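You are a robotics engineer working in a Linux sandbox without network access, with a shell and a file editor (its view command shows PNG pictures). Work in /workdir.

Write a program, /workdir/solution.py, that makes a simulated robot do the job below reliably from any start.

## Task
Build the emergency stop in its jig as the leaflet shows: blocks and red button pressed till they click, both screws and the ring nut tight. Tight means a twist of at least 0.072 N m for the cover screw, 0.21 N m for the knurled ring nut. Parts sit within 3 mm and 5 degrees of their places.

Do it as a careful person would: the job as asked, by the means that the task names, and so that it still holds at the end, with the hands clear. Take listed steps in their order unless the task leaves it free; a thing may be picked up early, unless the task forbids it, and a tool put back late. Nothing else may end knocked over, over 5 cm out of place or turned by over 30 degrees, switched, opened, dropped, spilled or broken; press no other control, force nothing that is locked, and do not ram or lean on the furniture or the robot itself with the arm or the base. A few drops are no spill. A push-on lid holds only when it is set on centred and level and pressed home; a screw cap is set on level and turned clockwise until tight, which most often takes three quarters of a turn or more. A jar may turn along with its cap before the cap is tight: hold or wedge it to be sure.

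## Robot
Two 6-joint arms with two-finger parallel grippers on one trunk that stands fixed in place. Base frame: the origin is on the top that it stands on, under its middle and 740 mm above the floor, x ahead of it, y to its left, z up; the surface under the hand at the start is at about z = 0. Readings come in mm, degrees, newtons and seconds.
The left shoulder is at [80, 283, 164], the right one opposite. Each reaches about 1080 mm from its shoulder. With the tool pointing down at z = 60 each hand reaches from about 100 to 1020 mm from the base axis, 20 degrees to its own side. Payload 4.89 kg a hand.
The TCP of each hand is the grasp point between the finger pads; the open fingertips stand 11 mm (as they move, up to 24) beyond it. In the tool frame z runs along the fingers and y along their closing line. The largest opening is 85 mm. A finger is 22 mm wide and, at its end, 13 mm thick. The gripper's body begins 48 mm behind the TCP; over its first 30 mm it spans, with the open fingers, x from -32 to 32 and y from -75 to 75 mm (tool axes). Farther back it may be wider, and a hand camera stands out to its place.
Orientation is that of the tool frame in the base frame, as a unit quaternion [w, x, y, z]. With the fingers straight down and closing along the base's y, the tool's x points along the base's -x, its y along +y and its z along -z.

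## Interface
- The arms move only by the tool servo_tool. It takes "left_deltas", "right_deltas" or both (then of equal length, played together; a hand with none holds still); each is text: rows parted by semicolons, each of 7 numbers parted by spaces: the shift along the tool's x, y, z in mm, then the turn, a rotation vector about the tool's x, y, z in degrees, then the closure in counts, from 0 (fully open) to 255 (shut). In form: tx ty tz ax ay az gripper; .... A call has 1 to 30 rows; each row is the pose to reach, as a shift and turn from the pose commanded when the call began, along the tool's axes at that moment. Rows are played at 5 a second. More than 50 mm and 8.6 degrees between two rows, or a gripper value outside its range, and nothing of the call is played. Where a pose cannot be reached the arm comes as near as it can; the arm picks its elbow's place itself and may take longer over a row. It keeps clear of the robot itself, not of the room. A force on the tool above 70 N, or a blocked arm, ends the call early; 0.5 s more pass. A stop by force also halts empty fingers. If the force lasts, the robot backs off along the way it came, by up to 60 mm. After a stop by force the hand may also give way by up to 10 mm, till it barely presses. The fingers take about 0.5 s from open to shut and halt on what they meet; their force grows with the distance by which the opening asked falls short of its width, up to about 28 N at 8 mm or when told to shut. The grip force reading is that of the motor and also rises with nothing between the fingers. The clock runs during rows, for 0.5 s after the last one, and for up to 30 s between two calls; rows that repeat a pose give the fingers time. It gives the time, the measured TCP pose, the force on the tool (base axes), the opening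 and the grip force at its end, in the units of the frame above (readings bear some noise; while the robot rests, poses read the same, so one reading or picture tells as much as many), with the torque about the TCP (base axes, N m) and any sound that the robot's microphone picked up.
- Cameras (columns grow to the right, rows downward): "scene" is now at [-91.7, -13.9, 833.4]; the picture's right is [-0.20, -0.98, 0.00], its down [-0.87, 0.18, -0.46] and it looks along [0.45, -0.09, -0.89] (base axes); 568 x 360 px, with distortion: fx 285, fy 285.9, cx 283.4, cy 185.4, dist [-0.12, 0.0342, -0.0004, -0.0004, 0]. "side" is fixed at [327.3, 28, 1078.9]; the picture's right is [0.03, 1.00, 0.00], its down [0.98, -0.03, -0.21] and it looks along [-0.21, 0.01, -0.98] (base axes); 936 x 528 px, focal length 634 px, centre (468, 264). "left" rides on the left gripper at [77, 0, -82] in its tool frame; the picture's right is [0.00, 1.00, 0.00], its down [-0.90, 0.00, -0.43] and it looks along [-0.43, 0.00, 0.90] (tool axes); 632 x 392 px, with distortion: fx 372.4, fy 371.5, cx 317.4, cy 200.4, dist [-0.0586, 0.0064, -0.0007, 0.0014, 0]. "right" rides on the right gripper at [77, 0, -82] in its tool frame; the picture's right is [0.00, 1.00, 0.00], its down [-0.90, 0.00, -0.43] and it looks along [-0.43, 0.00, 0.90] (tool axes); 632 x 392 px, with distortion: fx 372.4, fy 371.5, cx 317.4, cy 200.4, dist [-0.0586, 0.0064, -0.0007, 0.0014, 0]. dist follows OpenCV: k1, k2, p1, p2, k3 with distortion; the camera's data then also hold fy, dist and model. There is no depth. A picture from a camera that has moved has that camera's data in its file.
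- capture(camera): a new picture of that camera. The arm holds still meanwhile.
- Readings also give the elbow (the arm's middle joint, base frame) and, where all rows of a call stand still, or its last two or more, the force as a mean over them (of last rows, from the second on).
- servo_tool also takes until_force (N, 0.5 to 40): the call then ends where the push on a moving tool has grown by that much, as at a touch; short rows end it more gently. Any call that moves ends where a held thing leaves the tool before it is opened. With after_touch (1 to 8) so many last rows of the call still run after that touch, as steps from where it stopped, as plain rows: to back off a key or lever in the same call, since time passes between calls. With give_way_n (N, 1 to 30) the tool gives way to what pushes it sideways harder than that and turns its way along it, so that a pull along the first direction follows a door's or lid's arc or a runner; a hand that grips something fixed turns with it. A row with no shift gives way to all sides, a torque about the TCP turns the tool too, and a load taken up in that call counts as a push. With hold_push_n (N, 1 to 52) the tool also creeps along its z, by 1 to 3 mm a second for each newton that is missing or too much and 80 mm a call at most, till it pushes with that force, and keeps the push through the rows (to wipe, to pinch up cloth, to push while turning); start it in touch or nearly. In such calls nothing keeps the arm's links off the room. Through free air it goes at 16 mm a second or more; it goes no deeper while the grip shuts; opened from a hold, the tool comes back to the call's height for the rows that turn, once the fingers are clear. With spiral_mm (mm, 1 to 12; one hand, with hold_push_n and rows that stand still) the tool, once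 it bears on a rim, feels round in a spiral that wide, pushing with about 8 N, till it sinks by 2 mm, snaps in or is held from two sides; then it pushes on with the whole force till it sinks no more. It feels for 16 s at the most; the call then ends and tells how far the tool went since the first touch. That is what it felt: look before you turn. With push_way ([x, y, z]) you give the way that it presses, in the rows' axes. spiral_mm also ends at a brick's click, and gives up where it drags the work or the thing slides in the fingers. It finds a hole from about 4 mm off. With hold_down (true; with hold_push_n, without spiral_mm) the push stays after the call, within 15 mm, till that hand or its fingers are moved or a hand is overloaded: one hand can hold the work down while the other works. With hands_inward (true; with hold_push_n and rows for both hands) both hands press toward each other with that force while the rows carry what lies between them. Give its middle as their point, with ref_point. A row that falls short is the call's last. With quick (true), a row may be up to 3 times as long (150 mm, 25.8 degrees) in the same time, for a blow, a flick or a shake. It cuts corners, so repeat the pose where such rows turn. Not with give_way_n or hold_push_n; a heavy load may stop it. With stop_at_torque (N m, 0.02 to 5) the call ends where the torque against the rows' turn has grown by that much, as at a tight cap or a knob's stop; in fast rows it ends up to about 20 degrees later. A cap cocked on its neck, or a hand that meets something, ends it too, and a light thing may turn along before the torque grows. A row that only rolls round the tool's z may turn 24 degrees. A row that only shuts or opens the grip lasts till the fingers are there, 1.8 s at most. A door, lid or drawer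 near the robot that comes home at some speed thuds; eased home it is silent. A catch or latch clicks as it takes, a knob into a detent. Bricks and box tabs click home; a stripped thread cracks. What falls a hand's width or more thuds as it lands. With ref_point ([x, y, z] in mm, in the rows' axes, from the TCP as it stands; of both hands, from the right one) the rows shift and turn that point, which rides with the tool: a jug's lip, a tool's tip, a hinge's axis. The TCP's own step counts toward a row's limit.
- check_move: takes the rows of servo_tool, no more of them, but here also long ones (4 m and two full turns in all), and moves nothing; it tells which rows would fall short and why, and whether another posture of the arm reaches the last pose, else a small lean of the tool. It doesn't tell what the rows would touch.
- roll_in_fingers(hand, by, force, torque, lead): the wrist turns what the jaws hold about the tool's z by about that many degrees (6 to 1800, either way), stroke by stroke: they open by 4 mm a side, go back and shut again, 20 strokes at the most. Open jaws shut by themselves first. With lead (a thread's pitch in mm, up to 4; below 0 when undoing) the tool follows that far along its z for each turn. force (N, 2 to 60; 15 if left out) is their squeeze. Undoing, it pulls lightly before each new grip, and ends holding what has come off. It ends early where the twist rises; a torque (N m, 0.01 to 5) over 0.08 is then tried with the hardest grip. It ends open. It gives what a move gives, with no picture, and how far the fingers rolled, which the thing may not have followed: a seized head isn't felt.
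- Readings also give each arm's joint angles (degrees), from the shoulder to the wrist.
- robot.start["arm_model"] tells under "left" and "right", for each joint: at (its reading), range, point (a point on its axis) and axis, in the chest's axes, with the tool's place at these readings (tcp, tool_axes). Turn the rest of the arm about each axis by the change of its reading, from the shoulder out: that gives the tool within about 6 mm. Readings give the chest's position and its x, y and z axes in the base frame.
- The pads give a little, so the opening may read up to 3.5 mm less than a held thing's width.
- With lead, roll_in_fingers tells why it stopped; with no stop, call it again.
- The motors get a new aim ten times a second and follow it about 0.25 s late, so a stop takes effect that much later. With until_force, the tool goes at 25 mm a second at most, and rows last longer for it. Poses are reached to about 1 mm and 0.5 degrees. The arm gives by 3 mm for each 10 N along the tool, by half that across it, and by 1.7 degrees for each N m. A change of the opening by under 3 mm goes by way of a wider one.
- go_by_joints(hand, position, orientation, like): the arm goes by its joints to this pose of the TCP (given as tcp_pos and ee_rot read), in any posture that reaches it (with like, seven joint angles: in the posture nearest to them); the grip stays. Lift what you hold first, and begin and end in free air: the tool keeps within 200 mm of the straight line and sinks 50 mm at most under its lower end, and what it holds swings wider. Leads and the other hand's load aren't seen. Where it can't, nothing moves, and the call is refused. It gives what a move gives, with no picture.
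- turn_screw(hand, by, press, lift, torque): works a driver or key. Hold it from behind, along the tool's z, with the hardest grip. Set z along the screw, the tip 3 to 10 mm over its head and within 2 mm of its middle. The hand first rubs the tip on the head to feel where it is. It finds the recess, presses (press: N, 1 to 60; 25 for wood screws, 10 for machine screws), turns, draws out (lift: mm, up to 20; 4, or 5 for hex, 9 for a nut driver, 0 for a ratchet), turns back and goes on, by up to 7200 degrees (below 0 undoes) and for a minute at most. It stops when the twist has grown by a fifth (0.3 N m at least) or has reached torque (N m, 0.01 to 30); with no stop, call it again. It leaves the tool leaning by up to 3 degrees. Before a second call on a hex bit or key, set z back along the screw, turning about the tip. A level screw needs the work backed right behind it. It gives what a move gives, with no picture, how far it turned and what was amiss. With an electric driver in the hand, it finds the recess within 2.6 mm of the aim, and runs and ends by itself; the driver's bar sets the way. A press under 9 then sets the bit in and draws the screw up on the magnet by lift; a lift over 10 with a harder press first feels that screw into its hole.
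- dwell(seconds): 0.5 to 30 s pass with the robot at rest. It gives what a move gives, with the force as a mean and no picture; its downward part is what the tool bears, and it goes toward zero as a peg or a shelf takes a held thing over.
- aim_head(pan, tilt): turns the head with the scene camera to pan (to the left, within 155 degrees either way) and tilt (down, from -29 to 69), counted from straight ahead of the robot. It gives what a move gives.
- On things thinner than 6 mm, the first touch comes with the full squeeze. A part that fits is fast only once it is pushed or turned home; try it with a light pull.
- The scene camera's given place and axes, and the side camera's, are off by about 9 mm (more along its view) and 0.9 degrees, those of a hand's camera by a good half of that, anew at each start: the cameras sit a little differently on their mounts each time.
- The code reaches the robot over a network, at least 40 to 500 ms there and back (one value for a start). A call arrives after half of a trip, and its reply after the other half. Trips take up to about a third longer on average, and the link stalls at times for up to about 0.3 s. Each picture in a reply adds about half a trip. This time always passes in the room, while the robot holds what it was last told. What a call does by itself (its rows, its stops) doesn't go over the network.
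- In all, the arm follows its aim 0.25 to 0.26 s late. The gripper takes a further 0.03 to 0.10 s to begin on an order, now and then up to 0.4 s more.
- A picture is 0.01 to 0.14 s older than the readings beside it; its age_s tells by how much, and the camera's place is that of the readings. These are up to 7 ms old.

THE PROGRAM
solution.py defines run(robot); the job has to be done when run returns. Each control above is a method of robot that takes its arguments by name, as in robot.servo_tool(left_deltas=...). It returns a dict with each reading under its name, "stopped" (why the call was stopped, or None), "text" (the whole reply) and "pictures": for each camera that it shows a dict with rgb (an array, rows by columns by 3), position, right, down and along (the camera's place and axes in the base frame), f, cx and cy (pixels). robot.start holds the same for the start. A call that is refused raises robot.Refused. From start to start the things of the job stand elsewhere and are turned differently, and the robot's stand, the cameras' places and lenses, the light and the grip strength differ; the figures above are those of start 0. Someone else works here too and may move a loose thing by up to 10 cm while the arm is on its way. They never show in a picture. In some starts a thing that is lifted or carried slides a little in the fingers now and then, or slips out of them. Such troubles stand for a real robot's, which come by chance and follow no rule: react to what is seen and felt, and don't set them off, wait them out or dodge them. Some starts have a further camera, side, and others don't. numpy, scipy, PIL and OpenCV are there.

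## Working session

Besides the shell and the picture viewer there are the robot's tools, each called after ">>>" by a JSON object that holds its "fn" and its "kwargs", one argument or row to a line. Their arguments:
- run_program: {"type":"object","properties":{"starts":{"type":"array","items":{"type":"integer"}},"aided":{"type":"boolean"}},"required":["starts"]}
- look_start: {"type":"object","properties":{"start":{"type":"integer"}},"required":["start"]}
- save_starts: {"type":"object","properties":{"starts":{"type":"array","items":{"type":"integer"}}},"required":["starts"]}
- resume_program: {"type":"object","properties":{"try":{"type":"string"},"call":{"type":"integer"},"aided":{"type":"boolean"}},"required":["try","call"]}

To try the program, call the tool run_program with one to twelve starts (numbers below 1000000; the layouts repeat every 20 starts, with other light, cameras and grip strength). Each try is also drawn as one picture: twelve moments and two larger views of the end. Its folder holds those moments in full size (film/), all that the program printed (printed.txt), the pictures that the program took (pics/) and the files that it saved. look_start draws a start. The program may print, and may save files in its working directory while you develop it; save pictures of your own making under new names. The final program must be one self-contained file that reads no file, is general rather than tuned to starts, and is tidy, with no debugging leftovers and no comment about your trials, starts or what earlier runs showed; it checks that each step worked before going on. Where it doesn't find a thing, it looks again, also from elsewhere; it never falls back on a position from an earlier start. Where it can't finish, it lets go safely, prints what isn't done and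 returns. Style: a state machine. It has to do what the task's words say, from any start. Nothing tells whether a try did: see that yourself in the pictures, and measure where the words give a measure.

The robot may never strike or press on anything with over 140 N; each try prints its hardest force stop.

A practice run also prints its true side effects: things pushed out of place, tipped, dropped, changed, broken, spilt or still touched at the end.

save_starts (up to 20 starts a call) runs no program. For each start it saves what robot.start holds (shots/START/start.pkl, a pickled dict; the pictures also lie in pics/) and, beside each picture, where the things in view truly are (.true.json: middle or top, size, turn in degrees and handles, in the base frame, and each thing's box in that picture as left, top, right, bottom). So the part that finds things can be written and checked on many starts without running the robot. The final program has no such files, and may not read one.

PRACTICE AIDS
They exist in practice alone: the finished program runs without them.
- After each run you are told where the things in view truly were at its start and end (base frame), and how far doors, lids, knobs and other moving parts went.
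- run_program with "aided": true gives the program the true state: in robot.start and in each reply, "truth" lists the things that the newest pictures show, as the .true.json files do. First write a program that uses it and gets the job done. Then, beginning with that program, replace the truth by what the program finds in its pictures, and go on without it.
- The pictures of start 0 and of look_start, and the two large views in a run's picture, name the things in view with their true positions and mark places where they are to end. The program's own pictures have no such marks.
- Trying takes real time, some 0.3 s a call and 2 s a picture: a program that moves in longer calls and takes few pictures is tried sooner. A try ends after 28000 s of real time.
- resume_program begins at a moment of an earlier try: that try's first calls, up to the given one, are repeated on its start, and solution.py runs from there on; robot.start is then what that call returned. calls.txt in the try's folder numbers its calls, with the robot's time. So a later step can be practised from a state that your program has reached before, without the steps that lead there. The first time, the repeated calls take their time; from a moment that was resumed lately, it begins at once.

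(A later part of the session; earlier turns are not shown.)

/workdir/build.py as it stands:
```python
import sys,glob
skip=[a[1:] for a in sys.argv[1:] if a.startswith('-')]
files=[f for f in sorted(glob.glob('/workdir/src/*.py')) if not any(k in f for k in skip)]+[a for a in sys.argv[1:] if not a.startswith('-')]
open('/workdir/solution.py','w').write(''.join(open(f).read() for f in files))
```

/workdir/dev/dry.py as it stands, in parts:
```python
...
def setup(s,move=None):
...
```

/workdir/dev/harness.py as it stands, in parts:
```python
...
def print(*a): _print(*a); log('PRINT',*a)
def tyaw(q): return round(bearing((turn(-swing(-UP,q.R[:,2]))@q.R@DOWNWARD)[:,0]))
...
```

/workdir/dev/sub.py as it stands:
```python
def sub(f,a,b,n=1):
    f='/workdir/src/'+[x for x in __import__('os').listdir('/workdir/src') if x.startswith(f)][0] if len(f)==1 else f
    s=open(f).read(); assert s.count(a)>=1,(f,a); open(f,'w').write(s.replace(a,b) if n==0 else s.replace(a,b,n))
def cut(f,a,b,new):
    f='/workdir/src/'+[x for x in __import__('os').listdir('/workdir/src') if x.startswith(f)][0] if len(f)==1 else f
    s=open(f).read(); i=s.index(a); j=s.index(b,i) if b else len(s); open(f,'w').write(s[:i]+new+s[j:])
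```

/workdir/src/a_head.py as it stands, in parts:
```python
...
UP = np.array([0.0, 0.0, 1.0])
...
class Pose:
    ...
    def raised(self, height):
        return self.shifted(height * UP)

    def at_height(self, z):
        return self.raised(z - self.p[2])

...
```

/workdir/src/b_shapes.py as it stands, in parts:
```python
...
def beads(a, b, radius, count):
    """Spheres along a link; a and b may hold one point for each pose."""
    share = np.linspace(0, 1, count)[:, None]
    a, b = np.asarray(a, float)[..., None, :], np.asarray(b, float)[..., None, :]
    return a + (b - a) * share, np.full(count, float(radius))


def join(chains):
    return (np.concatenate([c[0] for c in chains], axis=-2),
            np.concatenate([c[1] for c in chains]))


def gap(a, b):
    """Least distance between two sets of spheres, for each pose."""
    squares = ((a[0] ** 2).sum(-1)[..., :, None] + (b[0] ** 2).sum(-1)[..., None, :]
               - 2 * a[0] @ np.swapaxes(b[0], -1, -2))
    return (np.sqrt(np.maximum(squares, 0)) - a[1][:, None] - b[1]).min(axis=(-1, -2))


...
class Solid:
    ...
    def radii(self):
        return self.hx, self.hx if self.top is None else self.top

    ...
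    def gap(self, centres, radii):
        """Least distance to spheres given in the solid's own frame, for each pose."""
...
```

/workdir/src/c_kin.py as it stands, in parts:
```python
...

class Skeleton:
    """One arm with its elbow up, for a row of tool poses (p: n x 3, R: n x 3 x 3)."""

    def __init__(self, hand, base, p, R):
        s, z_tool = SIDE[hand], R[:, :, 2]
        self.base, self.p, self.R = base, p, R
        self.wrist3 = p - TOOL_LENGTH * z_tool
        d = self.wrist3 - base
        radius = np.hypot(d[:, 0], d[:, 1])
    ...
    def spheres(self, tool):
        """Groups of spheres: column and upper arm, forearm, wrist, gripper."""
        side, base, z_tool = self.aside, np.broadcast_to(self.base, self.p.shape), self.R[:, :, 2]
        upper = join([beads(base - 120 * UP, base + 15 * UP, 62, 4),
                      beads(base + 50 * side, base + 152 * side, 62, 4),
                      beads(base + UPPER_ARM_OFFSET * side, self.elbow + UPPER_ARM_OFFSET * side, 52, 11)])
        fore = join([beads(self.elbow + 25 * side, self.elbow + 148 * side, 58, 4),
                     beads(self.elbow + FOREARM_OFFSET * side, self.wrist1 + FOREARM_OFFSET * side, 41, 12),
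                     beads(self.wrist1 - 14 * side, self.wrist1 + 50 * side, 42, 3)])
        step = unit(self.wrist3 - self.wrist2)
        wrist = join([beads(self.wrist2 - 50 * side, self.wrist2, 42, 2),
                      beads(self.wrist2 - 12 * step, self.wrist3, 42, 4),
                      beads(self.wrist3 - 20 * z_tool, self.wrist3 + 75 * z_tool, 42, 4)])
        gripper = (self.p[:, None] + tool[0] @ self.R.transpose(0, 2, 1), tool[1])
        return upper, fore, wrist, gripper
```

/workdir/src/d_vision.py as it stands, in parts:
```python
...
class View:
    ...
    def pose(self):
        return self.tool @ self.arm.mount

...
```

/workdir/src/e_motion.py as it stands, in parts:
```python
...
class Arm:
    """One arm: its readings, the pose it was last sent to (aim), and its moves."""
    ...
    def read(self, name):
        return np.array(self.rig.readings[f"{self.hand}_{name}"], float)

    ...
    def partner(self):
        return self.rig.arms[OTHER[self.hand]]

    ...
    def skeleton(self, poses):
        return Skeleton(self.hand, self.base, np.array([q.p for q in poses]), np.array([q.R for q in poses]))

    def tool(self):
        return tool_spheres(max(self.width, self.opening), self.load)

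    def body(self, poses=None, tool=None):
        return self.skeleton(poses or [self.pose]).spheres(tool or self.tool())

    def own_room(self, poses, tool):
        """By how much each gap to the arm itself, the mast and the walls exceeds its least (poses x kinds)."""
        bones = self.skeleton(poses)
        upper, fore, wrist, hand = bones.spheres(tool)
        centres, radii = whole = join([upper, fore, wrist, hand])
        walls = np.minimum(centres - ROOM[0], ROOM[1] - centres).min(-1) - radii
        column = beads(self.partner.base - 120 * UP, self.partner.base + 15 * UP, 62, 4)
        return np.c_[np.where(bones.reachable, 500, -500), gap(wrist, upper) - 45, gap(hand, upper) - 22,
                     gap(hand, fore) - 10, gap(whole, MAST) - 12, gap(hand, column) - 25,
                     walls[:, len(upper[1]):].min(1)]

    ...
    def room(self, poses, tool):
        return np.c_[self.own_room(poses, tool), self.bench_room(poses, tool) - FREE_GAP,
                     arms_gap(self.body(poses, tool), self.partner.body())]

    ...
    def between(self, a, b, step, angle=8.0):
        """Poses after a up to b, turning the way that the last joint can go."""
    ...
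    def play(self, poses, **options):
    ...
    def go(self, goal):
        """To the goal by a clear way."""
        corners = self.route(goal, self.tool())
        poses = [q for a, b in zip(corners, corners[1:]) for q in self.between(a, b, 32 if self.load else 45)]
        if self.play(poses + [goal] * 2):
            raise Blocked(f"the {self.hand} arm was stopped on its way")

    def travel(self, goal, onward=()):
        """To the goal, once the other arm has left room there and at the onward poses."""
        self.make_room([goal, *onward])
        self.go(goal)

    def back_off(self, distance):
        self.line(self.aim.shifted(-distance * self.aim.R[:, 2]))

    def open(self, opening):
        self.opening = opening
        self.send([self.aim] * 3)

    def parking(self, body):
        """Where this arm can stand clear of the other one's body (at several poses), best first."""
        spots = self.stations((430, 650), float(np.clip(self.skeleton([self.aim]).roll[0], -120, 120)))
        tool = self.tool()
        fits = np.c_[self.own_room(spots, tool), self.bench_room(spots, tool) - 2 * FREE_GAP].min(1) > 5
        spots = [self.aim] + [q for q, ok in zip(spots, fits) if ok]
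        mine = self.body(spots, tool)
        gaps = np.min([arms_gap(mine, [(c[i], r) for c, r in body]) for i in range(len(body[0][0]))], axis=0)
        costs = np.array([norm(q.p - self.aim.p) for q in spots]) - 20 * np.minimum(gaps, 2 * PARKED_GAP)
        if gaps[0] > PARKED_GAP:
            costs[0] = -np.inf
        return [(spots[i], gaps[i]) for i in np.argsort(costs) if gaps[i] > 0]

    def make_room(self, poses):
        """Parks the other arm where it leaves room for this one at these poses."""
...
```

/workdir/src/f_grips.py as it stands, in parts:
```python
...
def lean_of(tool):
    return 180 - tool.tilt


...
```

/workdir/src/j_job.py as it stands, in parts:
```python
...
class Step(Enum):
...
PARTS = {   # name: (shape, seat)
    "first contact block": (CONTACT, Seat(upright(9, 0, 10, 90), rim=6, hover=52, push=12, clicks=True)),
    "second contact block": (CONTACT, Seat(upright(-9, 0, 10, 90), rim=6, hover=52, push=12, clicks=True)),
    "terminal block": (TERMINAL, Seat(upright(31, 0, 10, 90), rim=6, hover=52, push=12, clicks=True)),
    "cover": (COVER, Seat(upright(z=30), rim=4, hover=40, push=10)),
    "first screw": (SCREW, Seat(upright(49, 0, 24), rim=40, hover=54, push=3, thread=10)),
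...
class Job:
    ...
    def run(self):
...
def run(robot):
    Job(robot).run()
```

```bash
cat /tmp/d1.txt /tmp/d2.txt; top -bn1 | head -12
```

```text
The emergency stop is built.
3 211 1316 57s firstcont:l0>0w32c51 secondcon:l0>0w32c12 terminalb:NONE examine terminalb:NONE terminalb:r16>16w12c150 down[260. -40.   0.] terminalb:r0>0w38c38 cover:r0>0w58c13 firstscre:r0>0w9c24 secondscr:l0>0w9c28 screwdriv:l0>42w33c30 down[ 233. -319.    9.] legendrin:l0>0w54c10 ringnut:l0>0w32c9 redbutton:l0>0w40c13
The emergency stop is built.
7 194 1135 49s firstcont:l0>0w32c48 secondcon:r16>16w32c138 terminalb:r8>8w38c88 cover:r0>0w58c12 firstscre:r0>0w9c24 secondscr:l0>0w9c31 screwdriv:l0>42w33c30 down[ 299. -313.    9.] legendrin:l0>0w54c10 ringnut:l0>0w32c9 redbutton:l0>0w40c13
The emergency stop is built.
0 199 1188 46s firstcont:r0>0w32c36 secondcon:r0>0w32c11 terminalb:r0>0w38c62 cover:r0>0w58c12 firstscre:r0>0w9c24 secondscr:l0>0w9c32 screwdriv:l0>42w33c29 down[ 321. -251.    9.] legendrin:l0>0w54c11 ringnut:l0>0w32c9 redbutton:l0>0w40c13
The emergency stop is built.
1 194 1165 47s firstcont:l0>0w32c27 secondcon:r0>0w32c23 terminalb:r0>0w38c57 cover:r0>0w58c12 firstscre:r0>0w9c24 secondscr:l0>0w9c31 screwdriv:l0>42w33c29 down[ 277. -282.    9.] legendrin:l0>0w54c10 ringnut:l0>0w32c9 redbutton:l0>0w40c13
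The emergency stop is built.
2 183 963 44s firstcont:r0>0w32c13 secondcon:r0>0w32c10 terminalb:r0>0w38c7 cover:r8>8w58c32 firstscre:r0>0w9c22 secondscr:r0>0w9c23 screwdriv:l8>34w33c44 down[ 78. 297.   9.] legendrin:l0>0w54c10 ringnut:r0>0w32c24 redbutton:r0>0w40c6
The emergency stop is built.
4 195 1198 46s firstcont:r0>0w32c32 secondcon:r0>0w32c12 terminalb:r0>0w38c42 cover:r0>0w58c11 firstscre:r0>0w9c24 secondscr:l0>0w9c31 screwdriv:l0>42w33c29 down[ 281. -252.    9.] legendrin:l0>0w54c11 ringnut:l0>0w32c9 redbutton:l0>0w40c13
The emergency stop is built.
5 197 1217 46s firstcont:l0>0w32c27 secondcon:l0>0w32c11 terminalb:r8>8w38c88 cover:r0>0w58c11 firstscre:r0>0w9c24 secondscr:l0>0w9c29 screwdriv:l0>42w33c30 down[ 374. -239.    9.] legendrin:l0>0w54c12 ringnut:l0>0w32c9 redbutton:l0>0w40c13
The emergency stop is built.
6 190 1090 47s firstcont:l0>0w32c27 secondcon:l0>0w32c12 terminalb:l0>0w38c41 cover:r0>0w58c20 firstscre:r0>0w9c24 secondscr:l0>0w9c28 screwdriv:l0>42w33c30 down[ 218. -319.    9.] legendrin:l0>0w54c10 ringnut:l0>0w32c9 redbutton:l0>0w40c13
Trouble with putting the screwdriver back: the right arm finds no clear way
Trouble with emptying the right hand: the right arm finds no clear way
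Trouble with putting the screwdriver back: the right arm finds no clear way
Trouble with emptying the right hand: the right arm finds no clear way
Trouble with putting the screwdriver back: the right arm finds no clear way
Trouble with emptying the right hand: the right arm finds no clear way
Trouble with putting the screwdriver back: the right arm finds no clear way
Trouble with emptying the right hand: the right arm finds no clear way
Not done: putting the screwdriver back, the legend ring, setting on the ring nut, tightening the ring nut, the red button, the last look at the switch.
8 152 1108 162s firstcont:l0>0w32c17 secondcon:l0>0w32c9 terminalb:l0>0w38c7 cover:l0>0w58c5 firstscre:l0>0w9c23 secondscr:l0>0w9c23 screwdriv:r8>50w33c48 down[ 54. 327.   9.] down[ 54. 327.   9.] down[ 54. 327.   9.] down[ 54. 327.   9.] down[ 54. 327.   9.] down[ 54. 327.   9.] down[ 54. 327.   9.] down[ 54. 327.   9.]
The emergency stop is built.
17 207 1354 58s firstcont:l0>0w32c19 secondcon:NONE examine secondcon:NONE secondcon:l16>16w14c138 down[ 160. -200.   -0.] secondcon:l0>0w32c6 terminalb:l0>0w38c7 cover:l0>0w58c5 firstscre:l0>0w9c23 secondscr:l0>0w9c23 screwdriv:l8>34w33c39 down[ 69. 296.   9.] legendrin:l0>0w54c11 ringnut:r0>0w32c15 redbutton:r0>0w40c6
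The emergency stop is built.
18 190 1134 47s firstcont:r0>0w32c47 secondcon:r0>0w32c13 terminalb:r16>16w38c127 cover:r0>0w58c10 firstscre:r0>0w9c24 secondscr:l0>0w9c29 screwdriv:l0>42w33c30 down[ 365. -263.    9.] legendrin:l0>0w54c10 ringnut:l0>0w32c11 redbutton:l0>0w40c13
The emergency stop is built.
10 195 1141 48s firstcont:l0>0w32c27 secondcon:l0>0w32c18 terminalb:r0>0w38c49 cover:r0>0w58c11 firstscre:r0>0w9c24 secondscr:l0>0w9c29 screwdriv:l0>42w33c29 down[ 347. -231.    9.] legendrin:l0>0w54c11 ringnut:l0>0w32c9 redbutton:l0>0w40c13
The emergency stop is built.
11 189 1067 46s firstcont:l0>0w32c17 secondcon:l0>0w32c8 terminalb:l16>16w38c84 cover:r8>8w58c41 firstscre:r0>0w9c22 secondscr:r0>0w9c23 screwdriv:l0>42w33c32 down[101. 232.   9.] legendrin:l0>0w54c10 ringnut:r0>0w32c14 redbutton:r0>0w40c6
The emergency stop is built.
12 194 1189 46s firstcont:l0>0w32c27 secondcon:r0>0w32c76 terminalb:r0>0w38c40 cover:r0>0w58c31 firstscre:r0>0w9c24 secondscr:l0>0w9c32 screwdriv:l0>42w33c28 down[ 234. -175.    9.] legendrin:l0>0w54c11 ringnut:l0>0w32c17 redbutton:l0>0w40c13
The emergency stop is built.
13 195 1163 47s firstcont:r0>0w32c37 secondcon:r0>0w32c27 terminalb:r0>0w38c45 cover:r0>0w58c12 firstscre:r0>0w9c24 secondscr:l0>0w9c31 screwdriv:l0>42w33c29 down[ 291. -227.    9.] legendrin:l0>0w54c11 ringnut:l0>0w32c9 redbutton:l0>0w40c13
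The emergency stop is built.
14 189 1110 40s firstcont:l0>0w32c13 secondcon:l0>0w32c13 terminalb:r0>0w38c41 cover:r0>0w58c6 firstscre:r0>0w9c32 secondscr:r0>0w9c23 screwdriv:l8>50w33c55 down[ 262. -211.    9.] legendrin:l0>0w54c10 ringnut:l0>0w32c9 redbutton:l0>0w40c6
The emergency stop is built.
15 192 1109 46s firstcont:r0>0w32c28 secondcon:r0>0w32c12 terminalb:r0>0w38c39 cover:r0>0w58c12 firstscre:r0>0w9c24 secondscr:l0>0w9c32 screwdriv:l0>42w33c30 down[ 249. -299.    9.] legendrin:l0>0w54c10 ringnut:l0>0w32c9 redbutton:l0>0w40c13
The emergency stop is built.
16 191 1088 41s firstcont:l0>0w32c22 secondcon:l0>0w32c9 terminalb:l0>0w38c7 cover:l0>0w58c21 firstscre:l0>0w9c23 secondscr:l0>0w9c23 screwdriv:r0>42w33c28 down[112. 334.   9.] legendrin:r0>0w54c10 ringnut:r0>0w32c9 redbutton:r0>0w40c6
The emergency stop is built.
19 190 1064 44s firstcont:l0>0w32c27 secondcon:l0>0w32c12 terminalb:l0>0w38c40 cover:r0>0w58c20 firstscre:r0>0w9c24 secondscr:l0>0w9c29 screwdriv:l0>42w33c33 down[ 221. -274.    9.] legendrin:l0>0w54c10 ringnut:l0>0w32c9 redbutton:l0>0w40c13
top - 16:57:24 up 21 min,  0 users,  load average: 1.23, 1.50, 0.93
Tasks: 77 total, 3 running, 74 sleep, 0 d-sleep, 0 stopped, 0 zombie
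%Cpu(s): 51.2 us,  2.4 sy,  0.0 ni, 46.3 id,  0.0 wa,  0.0 hi,  0.0 si,  0.0 st 
MiB Mem :   3987.3 total,   3433.7 free,    437.2 used,    334.9 buff/cache     
MiB Swap:      0.0 total,      0.0 free,      0.0 used.   3550.0 avail Mem 

  PID USER      PR  NI    VIRT    RES    SHR S  %CPU  %MEM     TIME+ COMMAND
 1580 agent     20   0  441888 130832  49852 R  98.6   3.2   9:16.88 python3.13
  918 root      20   0   19096  13360   5536 S   4.9   0.3   0:08.90 python3.13
 1600 agent     20   0    8484   5572   3312 R   4.9   0.1   0:00.01 top
    1 root      10 -10   65516  13056   9936 S   0.0   0.3   0:10.38 process_a+
    2 root      20   0       0      0      0 S   0.0   0.0   0:00.00 kthreadd
```

```bash
cd /workdir; tail -2 /tmp/d1.txt; cat > /tmp/t8.py <<'EOF'
__name__='x'
exec(open('/workdir/dev/dry.py').read())
job=setup(8)
for n in ('first contact block','second contact block','terminal block','cover','first screw','second screw'):
    p=job.parts[n]; p.pose=job.case.pose@PARTS[n][1].pose; p.fitted=True
job.step=Step.TIGHTEN_FIRST_SCREW
_route=Arm.route
def route(s,goal,tool):
    try: return _route(s,goal,tool)
    except Blocked as e:
        print(e,s.aim.p,tyaw(s.aim),lean_of(s.aim),'->',goal.p,tyaw(goal),lean_of(goal),'other',s.partner.aim.p,tyaw(s.partner.aim)); print(s.room([s.aim,goal],tool)); b=s.skeleton([s.aim,goal]); print(b.roll,b.heading)
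        print(s.room([goal.raised(h) for h in (40,80,150,220,300)],tool))
        raise SystemExit
Arm.route=route
job.run()
EOF
export OMP_NUM_THREADS=1 OPENBLAS_NUM_THREADS=1; python3 /tmp/t8.py
```

```text
The emergency stop is built.
9 195 1171 47s firstcont:r0>0w32c27 secondcon:r0>0w32c11 terminalb:r0>0w38c49 cover:r0>0w58c11 firstscre:r0>0w9c24 secondscr:l0>0w9c32 screwdriv:l0>42w33c30 down[ 334. -310.    9.] legendrin:l0>0w54c10 ringnut:l0>0w32c9 redbutton:l0>0w40c13
the right arm finds no clear way [ 380.01 -127.84  317.65] -90 50.49517777831747 -> [ 22.69 192.01  71.07] 77 7.999999999999943 other [110.16 134.3  430.  ] -112
[[500.   173.91 221.98 109.56 156.92 510.57 128.7  191.03 253.19]
 [500.   240.8  370.45  74.17  47.91   0.78 142.23  28.23   0.78]]
[-81.89  -3.61] [-5.18 80.64]
[[ 500.    241.74  365.38   74.17   53.15    0.37  182.23   62.01  -21.04]
 [ 500.    241.4   359.54   74.17   57.84    0.21  183.38   88.78  -58.77]
 [ 500.    241.06  348.91   74.17   67.45    3.55  180.19  141.06  -72.99]
 [ 500.    241.07  333.46   74.17   78.42   39.81  178.7   172.58  -82.21]
 [ 500.    241.56  304.56   74.17   91.8   104.6   179.41  208.69 -107.05]]
```

```bash
cd /workdir; cat >> /tmp/t8.py <<'EOF'
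EOF
python3 - <<'EOF'
s=open('/tmp/t8.py').read()
s=s.replace("        raise SystemExit\n","""        o=s.partner
        for ps in ([s.aim,goal],[goal],[goal,goal.raised(100),goal.raised(200)]):
            print([(q.p.round().tolist(),tyaw(q),round(g)) for q,g in o.parking(s.body(ps))[:6]])
        print(o.skeleton([o.aim]).roll,o.skeleton([o.aim]).heading)
        raise SystemExit
""")
open('/tmp/t8.py','w').write(s)
EOF
export OMP_NUM_THREADS=1 OPENBLAS_NUM_THREADS=1; python3 /tmp/t8.py | tail -4
```

```text
[([110.0, 134.0, 430.0], -112, 1), ([110.0, 134.0, 430.0], -112, 1), ([9.0, 134.0, 430.0], -132, 1), ([-85.0, 169.0, 430.0], -152, 1), ([110.0, 134.0, 650.0], -112, 1), ([128.0, 36.0, 650.0], -119, 1)]
[([110.0, 134.0, 430.0], -112, 1), ([110.0, 134.0, 430.0], -112, 1), ([9.0, 134.0, 430.0], -132, 1), ([-85.0, 169.0, 430.0], -152, 1), ([110.0, 134.0, 650.0], -112, 1), ([128.0, 36.0, 650.0], -119, 1)]
[([-162.0, 233.0, 430.0], -172, 1), ([-162.0, 233.0, 650.0], -172, 1), ([-85.0, 671.0, 430.0], 88, 1), ([-85.0, 671.0, 650.0], 88, 1)]
[-59.47] [-52.48]
```

```bash
cd /workdir; cat > /tmp/e3.py <<'EOF'
exec(open('/workdir/dev/sub.py').read())
sub('c','''        """Groups of spheres: column and upper arm, forearm, wrist, gripper."""''','''        """Groups of spheres: column and upper arm, forearm, wrist, gripper."""''')
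sub('c','''        upper = join([beads(base - 120 * UP, base + 15 * UP, 62, 4),
                      beads(base + 50 * side''','''        upper = join([column(base), beads(base + 50 * side''')
sub('c','''class Skeleton:''','''def column(base):
    return beads(base - 120 * UP, base + 15 * UP, 62, 4)


class Skeleton:''')
sub('e','''        column = beads(self.partner.base - 120 * UP, self.partner.base + 15 * UP, 62, 4)
''','''        post = column(self.partner.base)
''')
sub('e','''gap(hand, column) - 25,
                     walls[''','''gap(hand, post) - 25,
                     gap(join([fore, wrist]), post) - 48, walls[''')
sub('e','''        mine = self.body(spots, tool)
''','''        (centres, radii), *rest = self.body(spots, tool)
        fixed = len(column(self.base)[1])
        mine = [(centres[:, fixed:], radii[fixed:]), *rest]
''')
sub('e','''        self.make_room([goal, *onward])
        self.go(goal)
''','''        self.make_room([goal, *onward])
        try:
            corners = self.route(goal, self.tool())
        except Blocked:
            over = [end.at_height(max(end.p[2], 270)) for end in (self.aim, goal)]
            self.make_room([goal, *onward, *over, *self.between(*over, 150, 60)])
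            corners = self.route(goal, self.tool())
        self.follow(corners)
''')
sub('e','''        """To the goal by a clear way."""
        corners = self.route(goal, self.tool())
        poses''','''        """To the goal by a clear way."""
        self.follow(self.route(goal, self.tool()))

    def follow(self, corners):
        poses''')
sub('e','''        if self.play(poses + [goal] * 2):''','''        if self.play(poses + corners[-1:] * 2):''')
EOF
python3 /tmp/e3.py; grep -n "upper = join" -A2 src/c_kin.py; export OMP_NUM_THREADS=1 OPENBLAS_NUM_THREADS=1; (python3 dev/dry.py 8 3 > /tmp/d1.txt 2>&1 &  python3 dev/dry.py 17 7 > /tmp/d2.txt 2>&1; wait); cat /tmp/d1.txt /tmp/d2.txt;  python3 build.py dev/harness.py
```

```text
71:        upper = join([column(base), beads(base + 50 * side, base + 152 * side, 62, 4),
72-                      beads(base + UPPER_ARM_OFFSET * side, self.elbow + UPPER_ARM_OFFSET * side, 52, 11)])
73-        fore = join([beads(self.elbow + 25 * side, self.elbow + 148 * side, 58, 4),
The emergency stop is built.
8 199 1306 52s firstcont:l0>0w32c17 secondcon:l0>0w32c9 terminalb:l0>0w38c7 cover:l0>0w58c5 firstscre:l0>0w9c23 secondscr:l0>0w9c23 screwdriv:r8>50w33c48 down[ 54. 327.   9.] legendrin:r0>0w54c10 ringnut:r0>0w32c9 redbutton:r0>0w40c6
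The emergency stop is built.
3 212 1324 71s firstcont:l0>0w32c51 secondcon:l0>0w32c12 terminalb:NONE examine terminalb:NONE terminalb:r16>16w12c121 down[260. -40.   0.] terminalb:r0>0w38c38 cover:r0>0w58c13 firstscre:r0>0w9c24 secondscr:l0>0w9c31 screwdriv:l0>42w33c30 down[ 233. -319.    9.] legendrin:l0>0w54c10 ringnut:l0>0w32c9 redbutton:l0>0w40c6
The emergency stop is built.
17 211 1399 61s firstcont:l0>0w32c19 secondcon:NONE examine secondcon:NONE secondcon:l8>8w14c112 down[ 160. -200.    0.] secondcon:l0>0w32c6 terminalb:l0>0w38c7 cover:l0>0w58c5 firstscre:l0>0w9c23 secondscr:l0>0w9c23 screwdriv:l8>34w33c43 down[ 69. 296.   9.] legendrin:l0>0w54c11 ringnut:r0>0w32c15 redbutton:r0>0w40c6
The emergency stop is built.
7 195 1153 71s firstcont:l0>0w32c48 secondcon:r16>16w32c98 terminalb:r8>8w38c68 cover:r0>0w58c12 firstscre:r0>0w9c24 secondscr:l0>0w9c37 screwdriv:l0>42w33c30 down[ 299. -313.    9.] legendrin:l0>0w54c10 ringnut:l0>0w32c9 redbutton:l0>0w40c6
```

>>> {"fn": "run_program", "kwargs": {
  "starts": [0,1,2,3,4,6],
  "aided": true
}}

```text
start 0: the program ran to its end; ended at 1257 s after 470 calls; force stops 0; side effects: none; picture: runs/038_start0/film.png
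truly, at the start (base frame, mm): switch cover middle [317.0, 147.0, 25.0], turned 95.0 degrees; legend ring middle [158.0, -165.0, 44.0], turned -90.0 degrees; contact block middle [142.0, 218.0, 21.0], turned 6.0 degrees; contact block middle [210.0, -35.0, 21.0], turned 177.0 degrees; terminal block middle [121.0, 266.0, 20.0], turned 94.0 degrees; knurled ring nut middle [147.0, -228.0, 36.0], turned 93.0 degrees; mushroom button middle [95.0, -245.0, 38.0], turned 90.0 degrees; leaflet middle [506.0, 51.0, 133.0], turned -87.0 degrees; cross screwdriver middle [295.0, -153.0, 15.0], turned -75.0 degrees
truly, at the end (base frame, mm): switch cover middle [130.0, 50.0, 55.0], turned -90.0 degrees; legend ring middle [131.0, 50.0, 66.0], turned -91.0 degrees; contact block middle [130.0, 41.0, 31.0], turned 90.0 degrees; contact block middle [130.0, 59.0, 31.0], turned 90.0 degrees; terminal block middle [130.0, 19.0, 30.0], turned -90.0 degrees; cover screw middle [130.0, 99.0, 46.0], turned 104.0 degrees; cover screw middle [130.0, 1.0, 46.0], turned 102.0 degrees; knurled ring nut middle [130.0, 50.0, 73.0], turned -99.0 degrees; mushroom button middle [130.0, 50.0, 85.0], turned 120.0 degrees; switch case middle [130.0, 49.0, 20.0], turned -90.0 degrees; cross screwdriver middle [295.0, -154.0, 15.0], turned -75.0 degrees; leaflet middle [506.0, 51.0, 133.0], turned -87.0 degrees
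The emergency stop is built.

start 1: the program ran to its end; ended at 1436 s after 462 calls; force stops 0; side effects: none; picture: runs/038_start1/film.png
truly, at the start (base frame, mm): switch cover middle [160.0, 231.0, 25.0], turned 14.0 degrees; legend ring middle [158.0, -165.0, 44.0], turned -90.0 degrees; contact block middle [273.0, 197.0, 21.0], turned -135.0 degrees; contact block middle [302.0, 373.0, 21.0], turned -1.0 degrees; terminal block middle [28.0, 253.0, 20.0], turned 35.0 degrees; knurled ring nut middle [158.0, -239.0, 36.0], turned 87.0 degrees; mushroom button middle [95.0, -245.0, 38.0], turned 90.0 degrees; leaflet middle [475.0, 84.0, 133.0], turned -72.0 degrees; cross screwdriver middle [265.0, -181.0, 15.0], turned -83.0 degrees; switch case middle [130.0, 49.0, 20.0], turned -90.0 degrees
truly, at the end (base frame, mm): switch cover middle [130.0, 51.0, 55.0], turned -90.0 degrees; legend ring middle [130.0, 51.0, 66.0], turned -90.0 degrees; contact block middle [130.0, 59.0, 31.0], turned -90.0 degrees; contact block middle [130.0, 41.0, 31.0], turned 91.0 degrees; terminal block middle [130.0, 19.0, 30.0], turned -90.0 degrees; cover screw middle [130.0, 99.0, 46.0], turned -106.0 degrees; cover screw middle [130.0, 1.0, 46.0], turned 85.0 degrees; knurled ring nut middle [130.0, 51.0, 73.0], turned 101.0 degrees; mushroom button middle [130.0, 51.0, 85.0], turned 121.0 degrees; switch case middle [130.0, 49.0, 20.0], turned -90.0 degrees; cross screwdriver middle [267.0, -186.0, 15.0], turned -84.0 degrees; leaflet middle [475.0, 84.0, 133.0], turned -72.0 degrees
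The emergency stop is built.

start 2: the program ran to its end; ended at 674 s after 287 calls; force stops 0; side effects: none; picture: runs/038_start2/film.png
truly, at the start (base frame, mm): switch cover middle [32.0, -181.0, 25.0], turned 91.0 degrees; legend ring middle [142.0, 165.0, 44.0], turned 90.0 degrees; contact block middle [287.0, -156.0, 21.0], turned 77.0 degrees; contact block middle [-49.0, -133.0, 21.0], turned 75.0 degrees; terminal block middle [265.0, -93.0, 20.0], turned -158.0 degrees; cover screw middle [210.0, 150.0, 27.0], turned -90.0 degrees; cover screw middle [210.0, 190.0, 27.0], turned -90.0 degrees; knurled ring nut middle [141.0, 256.0, 36.0], turned -96.0 degrees; mushroom button middle [205.0, 245.0, 38.0], turned -90.0 degrees
truly, at the end (base frame, mm): switch cover middle [-45.0, -207.0, 25.0], turned 108.0 degrees; legend ring middle [142.0, 165.0, 44.0], turned 90.0 degrees; contact block middle [170.0, -41.0, 31.0], turned 90.0 degrees; contact block middle [170.0, -59.0, 31.0], turned 90.0 degrees; terminal block middle [170.0, -19.0, 30.0], turned -90.0 degrees; cover screw middle [210.0, 150.0, 27.0], turned -90.0 degrees; cover screw middle [210.0, 190.0, 27.0], turned -90.0 degrees; knurled ring nut middle [141.0, 256.0, 36.0], turned -96.0 degrees; mushroom button middle [205.0, 245.0, 38.0], turned -90.0 degrees; leaflet middle [-196.0, -12.0, 133.0], turned 90.0 degrees; switch case middle [170.0, -49.0, 20.0], turned 90.0 degrees
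Trouble with the cover: the cover could not be picked up
Trouble with the cover: the cover could not be picked up
Trouble with the cover: the cover could not be picked up
Trouble with the cover: the cover could not be picked up
Not done: the cover, setting in the first screw, running the first screw down, setting in the second screw, running the second screw down, tightening the first screw, tightening the second screw, putting the screwdriver back, the legend ring, setting on the ring nut, tightening the ring nut, the red button, the last look at the switch.

start 3: the program ran to its end; ended at 1178 s after 464 calls; force stops 0; side effects: none; picture: runs/038_start3/film.png
truly, at the start (base frame, mm): switch cover middle [179.0, 265.0, 25.0], turned -65.0 degrees; legend ring middle [158.0, -165.0, 44.0], turned -90.0 degrees; contact block middle [16.0, 130.0, 21.0], turned -22.0 degrees; contact block middle [265.0, 68.0, 21.0], turned 130.0 degrees; terminal block middle [82.0, 302.0, 20.0], turned -158.0 degrees; knurled ring nut middle [161.0, -239.0, 36.0], turned 93.0 degrees; mushroom button middle [95.0, -245.0, 38.0], turned 90.0 degrees; leaflet middle [519.0, 36.0, 133.0], turned -95.0 degrees
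truly, at the end (base frame, mm): switch cover middle [150.0, 217.0, 29.0], turned -70.0 degrees; legend ring middle [158.0, -165.0, 44.0], turned -90.0 degrees; contact block middle [130.0, 59.0, 31.0], turned -89.0 degrees; contact block middle [131.0, 41.0, 31.0], turned -90.0 degrees; terminal block middle [130.0, 19.0, 30.0], turned 90.0 degrees; knurled ring nut middle [161.0, -239.0, 36.0], turned 93.0 degrees; mushroom button middle [95.0, -245.0, 38.0], turned 90.0 degrees
Trouble with the first contact block: the first contact block has left the right hand
Trouble with the cover: the cover has left the right hand
Trouble with the cover: no hand can bring the cover to its place
Trouble with the cover: no hand can bring the cover to its place
Trouble with the cover: the cover could not be picked up
Not done: the cover, setting in the first screw, running the first screw down, setting in the second screw, running the second screw down, tightening the first screw, tightening the second screw, putting the screwdriver back, the legend ring, setting on the ring nut, tightening the ring nut, the red button, the last look at the switch.

start 4: the program ran to its end; ended at 1325 s after 471 calls; force stops 0; side effects: none; picture: runs/038_start4/film.png
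truly, at the start (base frame, mm): switch cover middle [269.0, 18.0, 25.0], turned 21.0 degrees; legend ring middle [158.0, -165.0, 44.0], turned -90.0 degrees; contact block middle [64.0, 176.0, 21.0], turned -165.0 degrees; contact block middle [306.0, 101.0, 21.0], turned 50.0 degrees; terminal block middle [316.0, 196.0, 20.0], turned 166.0 degrees; knurled ring nut middle [158.0, -245.0, 36.0], turned 90.0 degrees; mushroom button middle [95.0, -245.0, 38.0], turned 90.0 degrees; leaflet middle [507.0, 145.0, 133.0], turned -100.0 degrees; cross screwdriver middle [290.0, -151.0, 15.0], turned -95.0 degrees
truly, at the end (base frame, mm): switch cover middle [130.0, 50.0, 55.0], turned -90.0 degrees; legend ring middle [130.0, 49.0, 66.0], turned -89.0 degrees; contact block middle [130.0, 59.0, 31.0], turned -89.0 degrees; contact block middle [130.0, 41.0, 31.0], turned 90.0 degrees; terminal block middle [130.0, 19.0, 30.0], turned 91.0 degrees; cover screw middle [130.0, 99.0, 46.0], turned 107.0 degrees; cover screw middle [130.0, 1.0, 46.0], turned 105.0 degrees; knurled ring nut middle [130.0, 50.0, 73.0], turned -107.0 degrees; mushroom button middle [130.0, 50.0, 85.0], turned 120.0 degrees; switch case middle [130.0, 48.0, 20.0], turned -90.0 degrees; cross screwdriver middle [291.0, -154.0, 15.0], turned -96.0 degrees; leaflet middle [507.0, 145.0, 133.0], turned -100.0 degrees
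The emergency stop is built.

start 6: the program ran to its end; ended at 1423 s after 545 calls; force stops 0; side effects: none; picture: runs/038_start6/film.png
truly, at the start (base frame, mm): switch cover middle [268.0, 245.0, 25.0], turned 172.0 degrees; legend ring middle [158.0, -165.0, 44.0], turned -90.0 degrees; contact block middle [226.0, 78.0, 21.0], turned -53.0 degrees; contact block middle [278.0, 158.0, 21.0], turned 64.0 degrees; terminal block middle [302.0, -1.0, 20.0], turned -77.0 degrees; knurled ring nut middle [157.0, -239.0, 36.0], turned 103.0 degrees; mushroom button middle [95.0, -245.0, 38.0], turned 90.0 degrees; leaflet middle [514.0, 145.0, 133.0], turned -77.0 degrees; cross screwdriver middle [253.0, -224.0, 15.0], turned -110.0 degrees; switch case middle [130.0, 49.0, 20.0], turned -90.0 degrees
truly, at the end (base frame, mm): switch cover middle [130.0, 50.0, 55.0], turned -90.0 degrees; legend ring middle [129.0, 50.0, 66.0], turned -91.0 degrees; contact block middle [130.0, 59.0, 31.0], turned -90.0 degrees; contact block middle [129.0, 42.0, 31.0], turned 90.0 degrees; terminal block middle [130.0, 19.0, 30.0], turned -90.0 degrees; cover screw middle [130.0, 99.0, 46.0], turned 106.0 degrees; cover screw middle [130.0, 1.0, 46.0], turned 114.0 degrees; knurled ring nut middle [130.0, 50.0, 73.0], turned 122.0 degrees; mushroom button middle [130.0, 50.0, 85.0], turned 121.0 degrees; switch case middle [130.0, 49.0, 20.0], turned -90.0 degrees; cross screwdriver middle [256.0, -219.0, 15.0], turned -112.0 degrees; leaflet middle [514.0, 145.0, 133.0], turned -77.0 degrees
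Trouble with the terminal block: the terminal block has left the right hand
The emergency stop is built.
```

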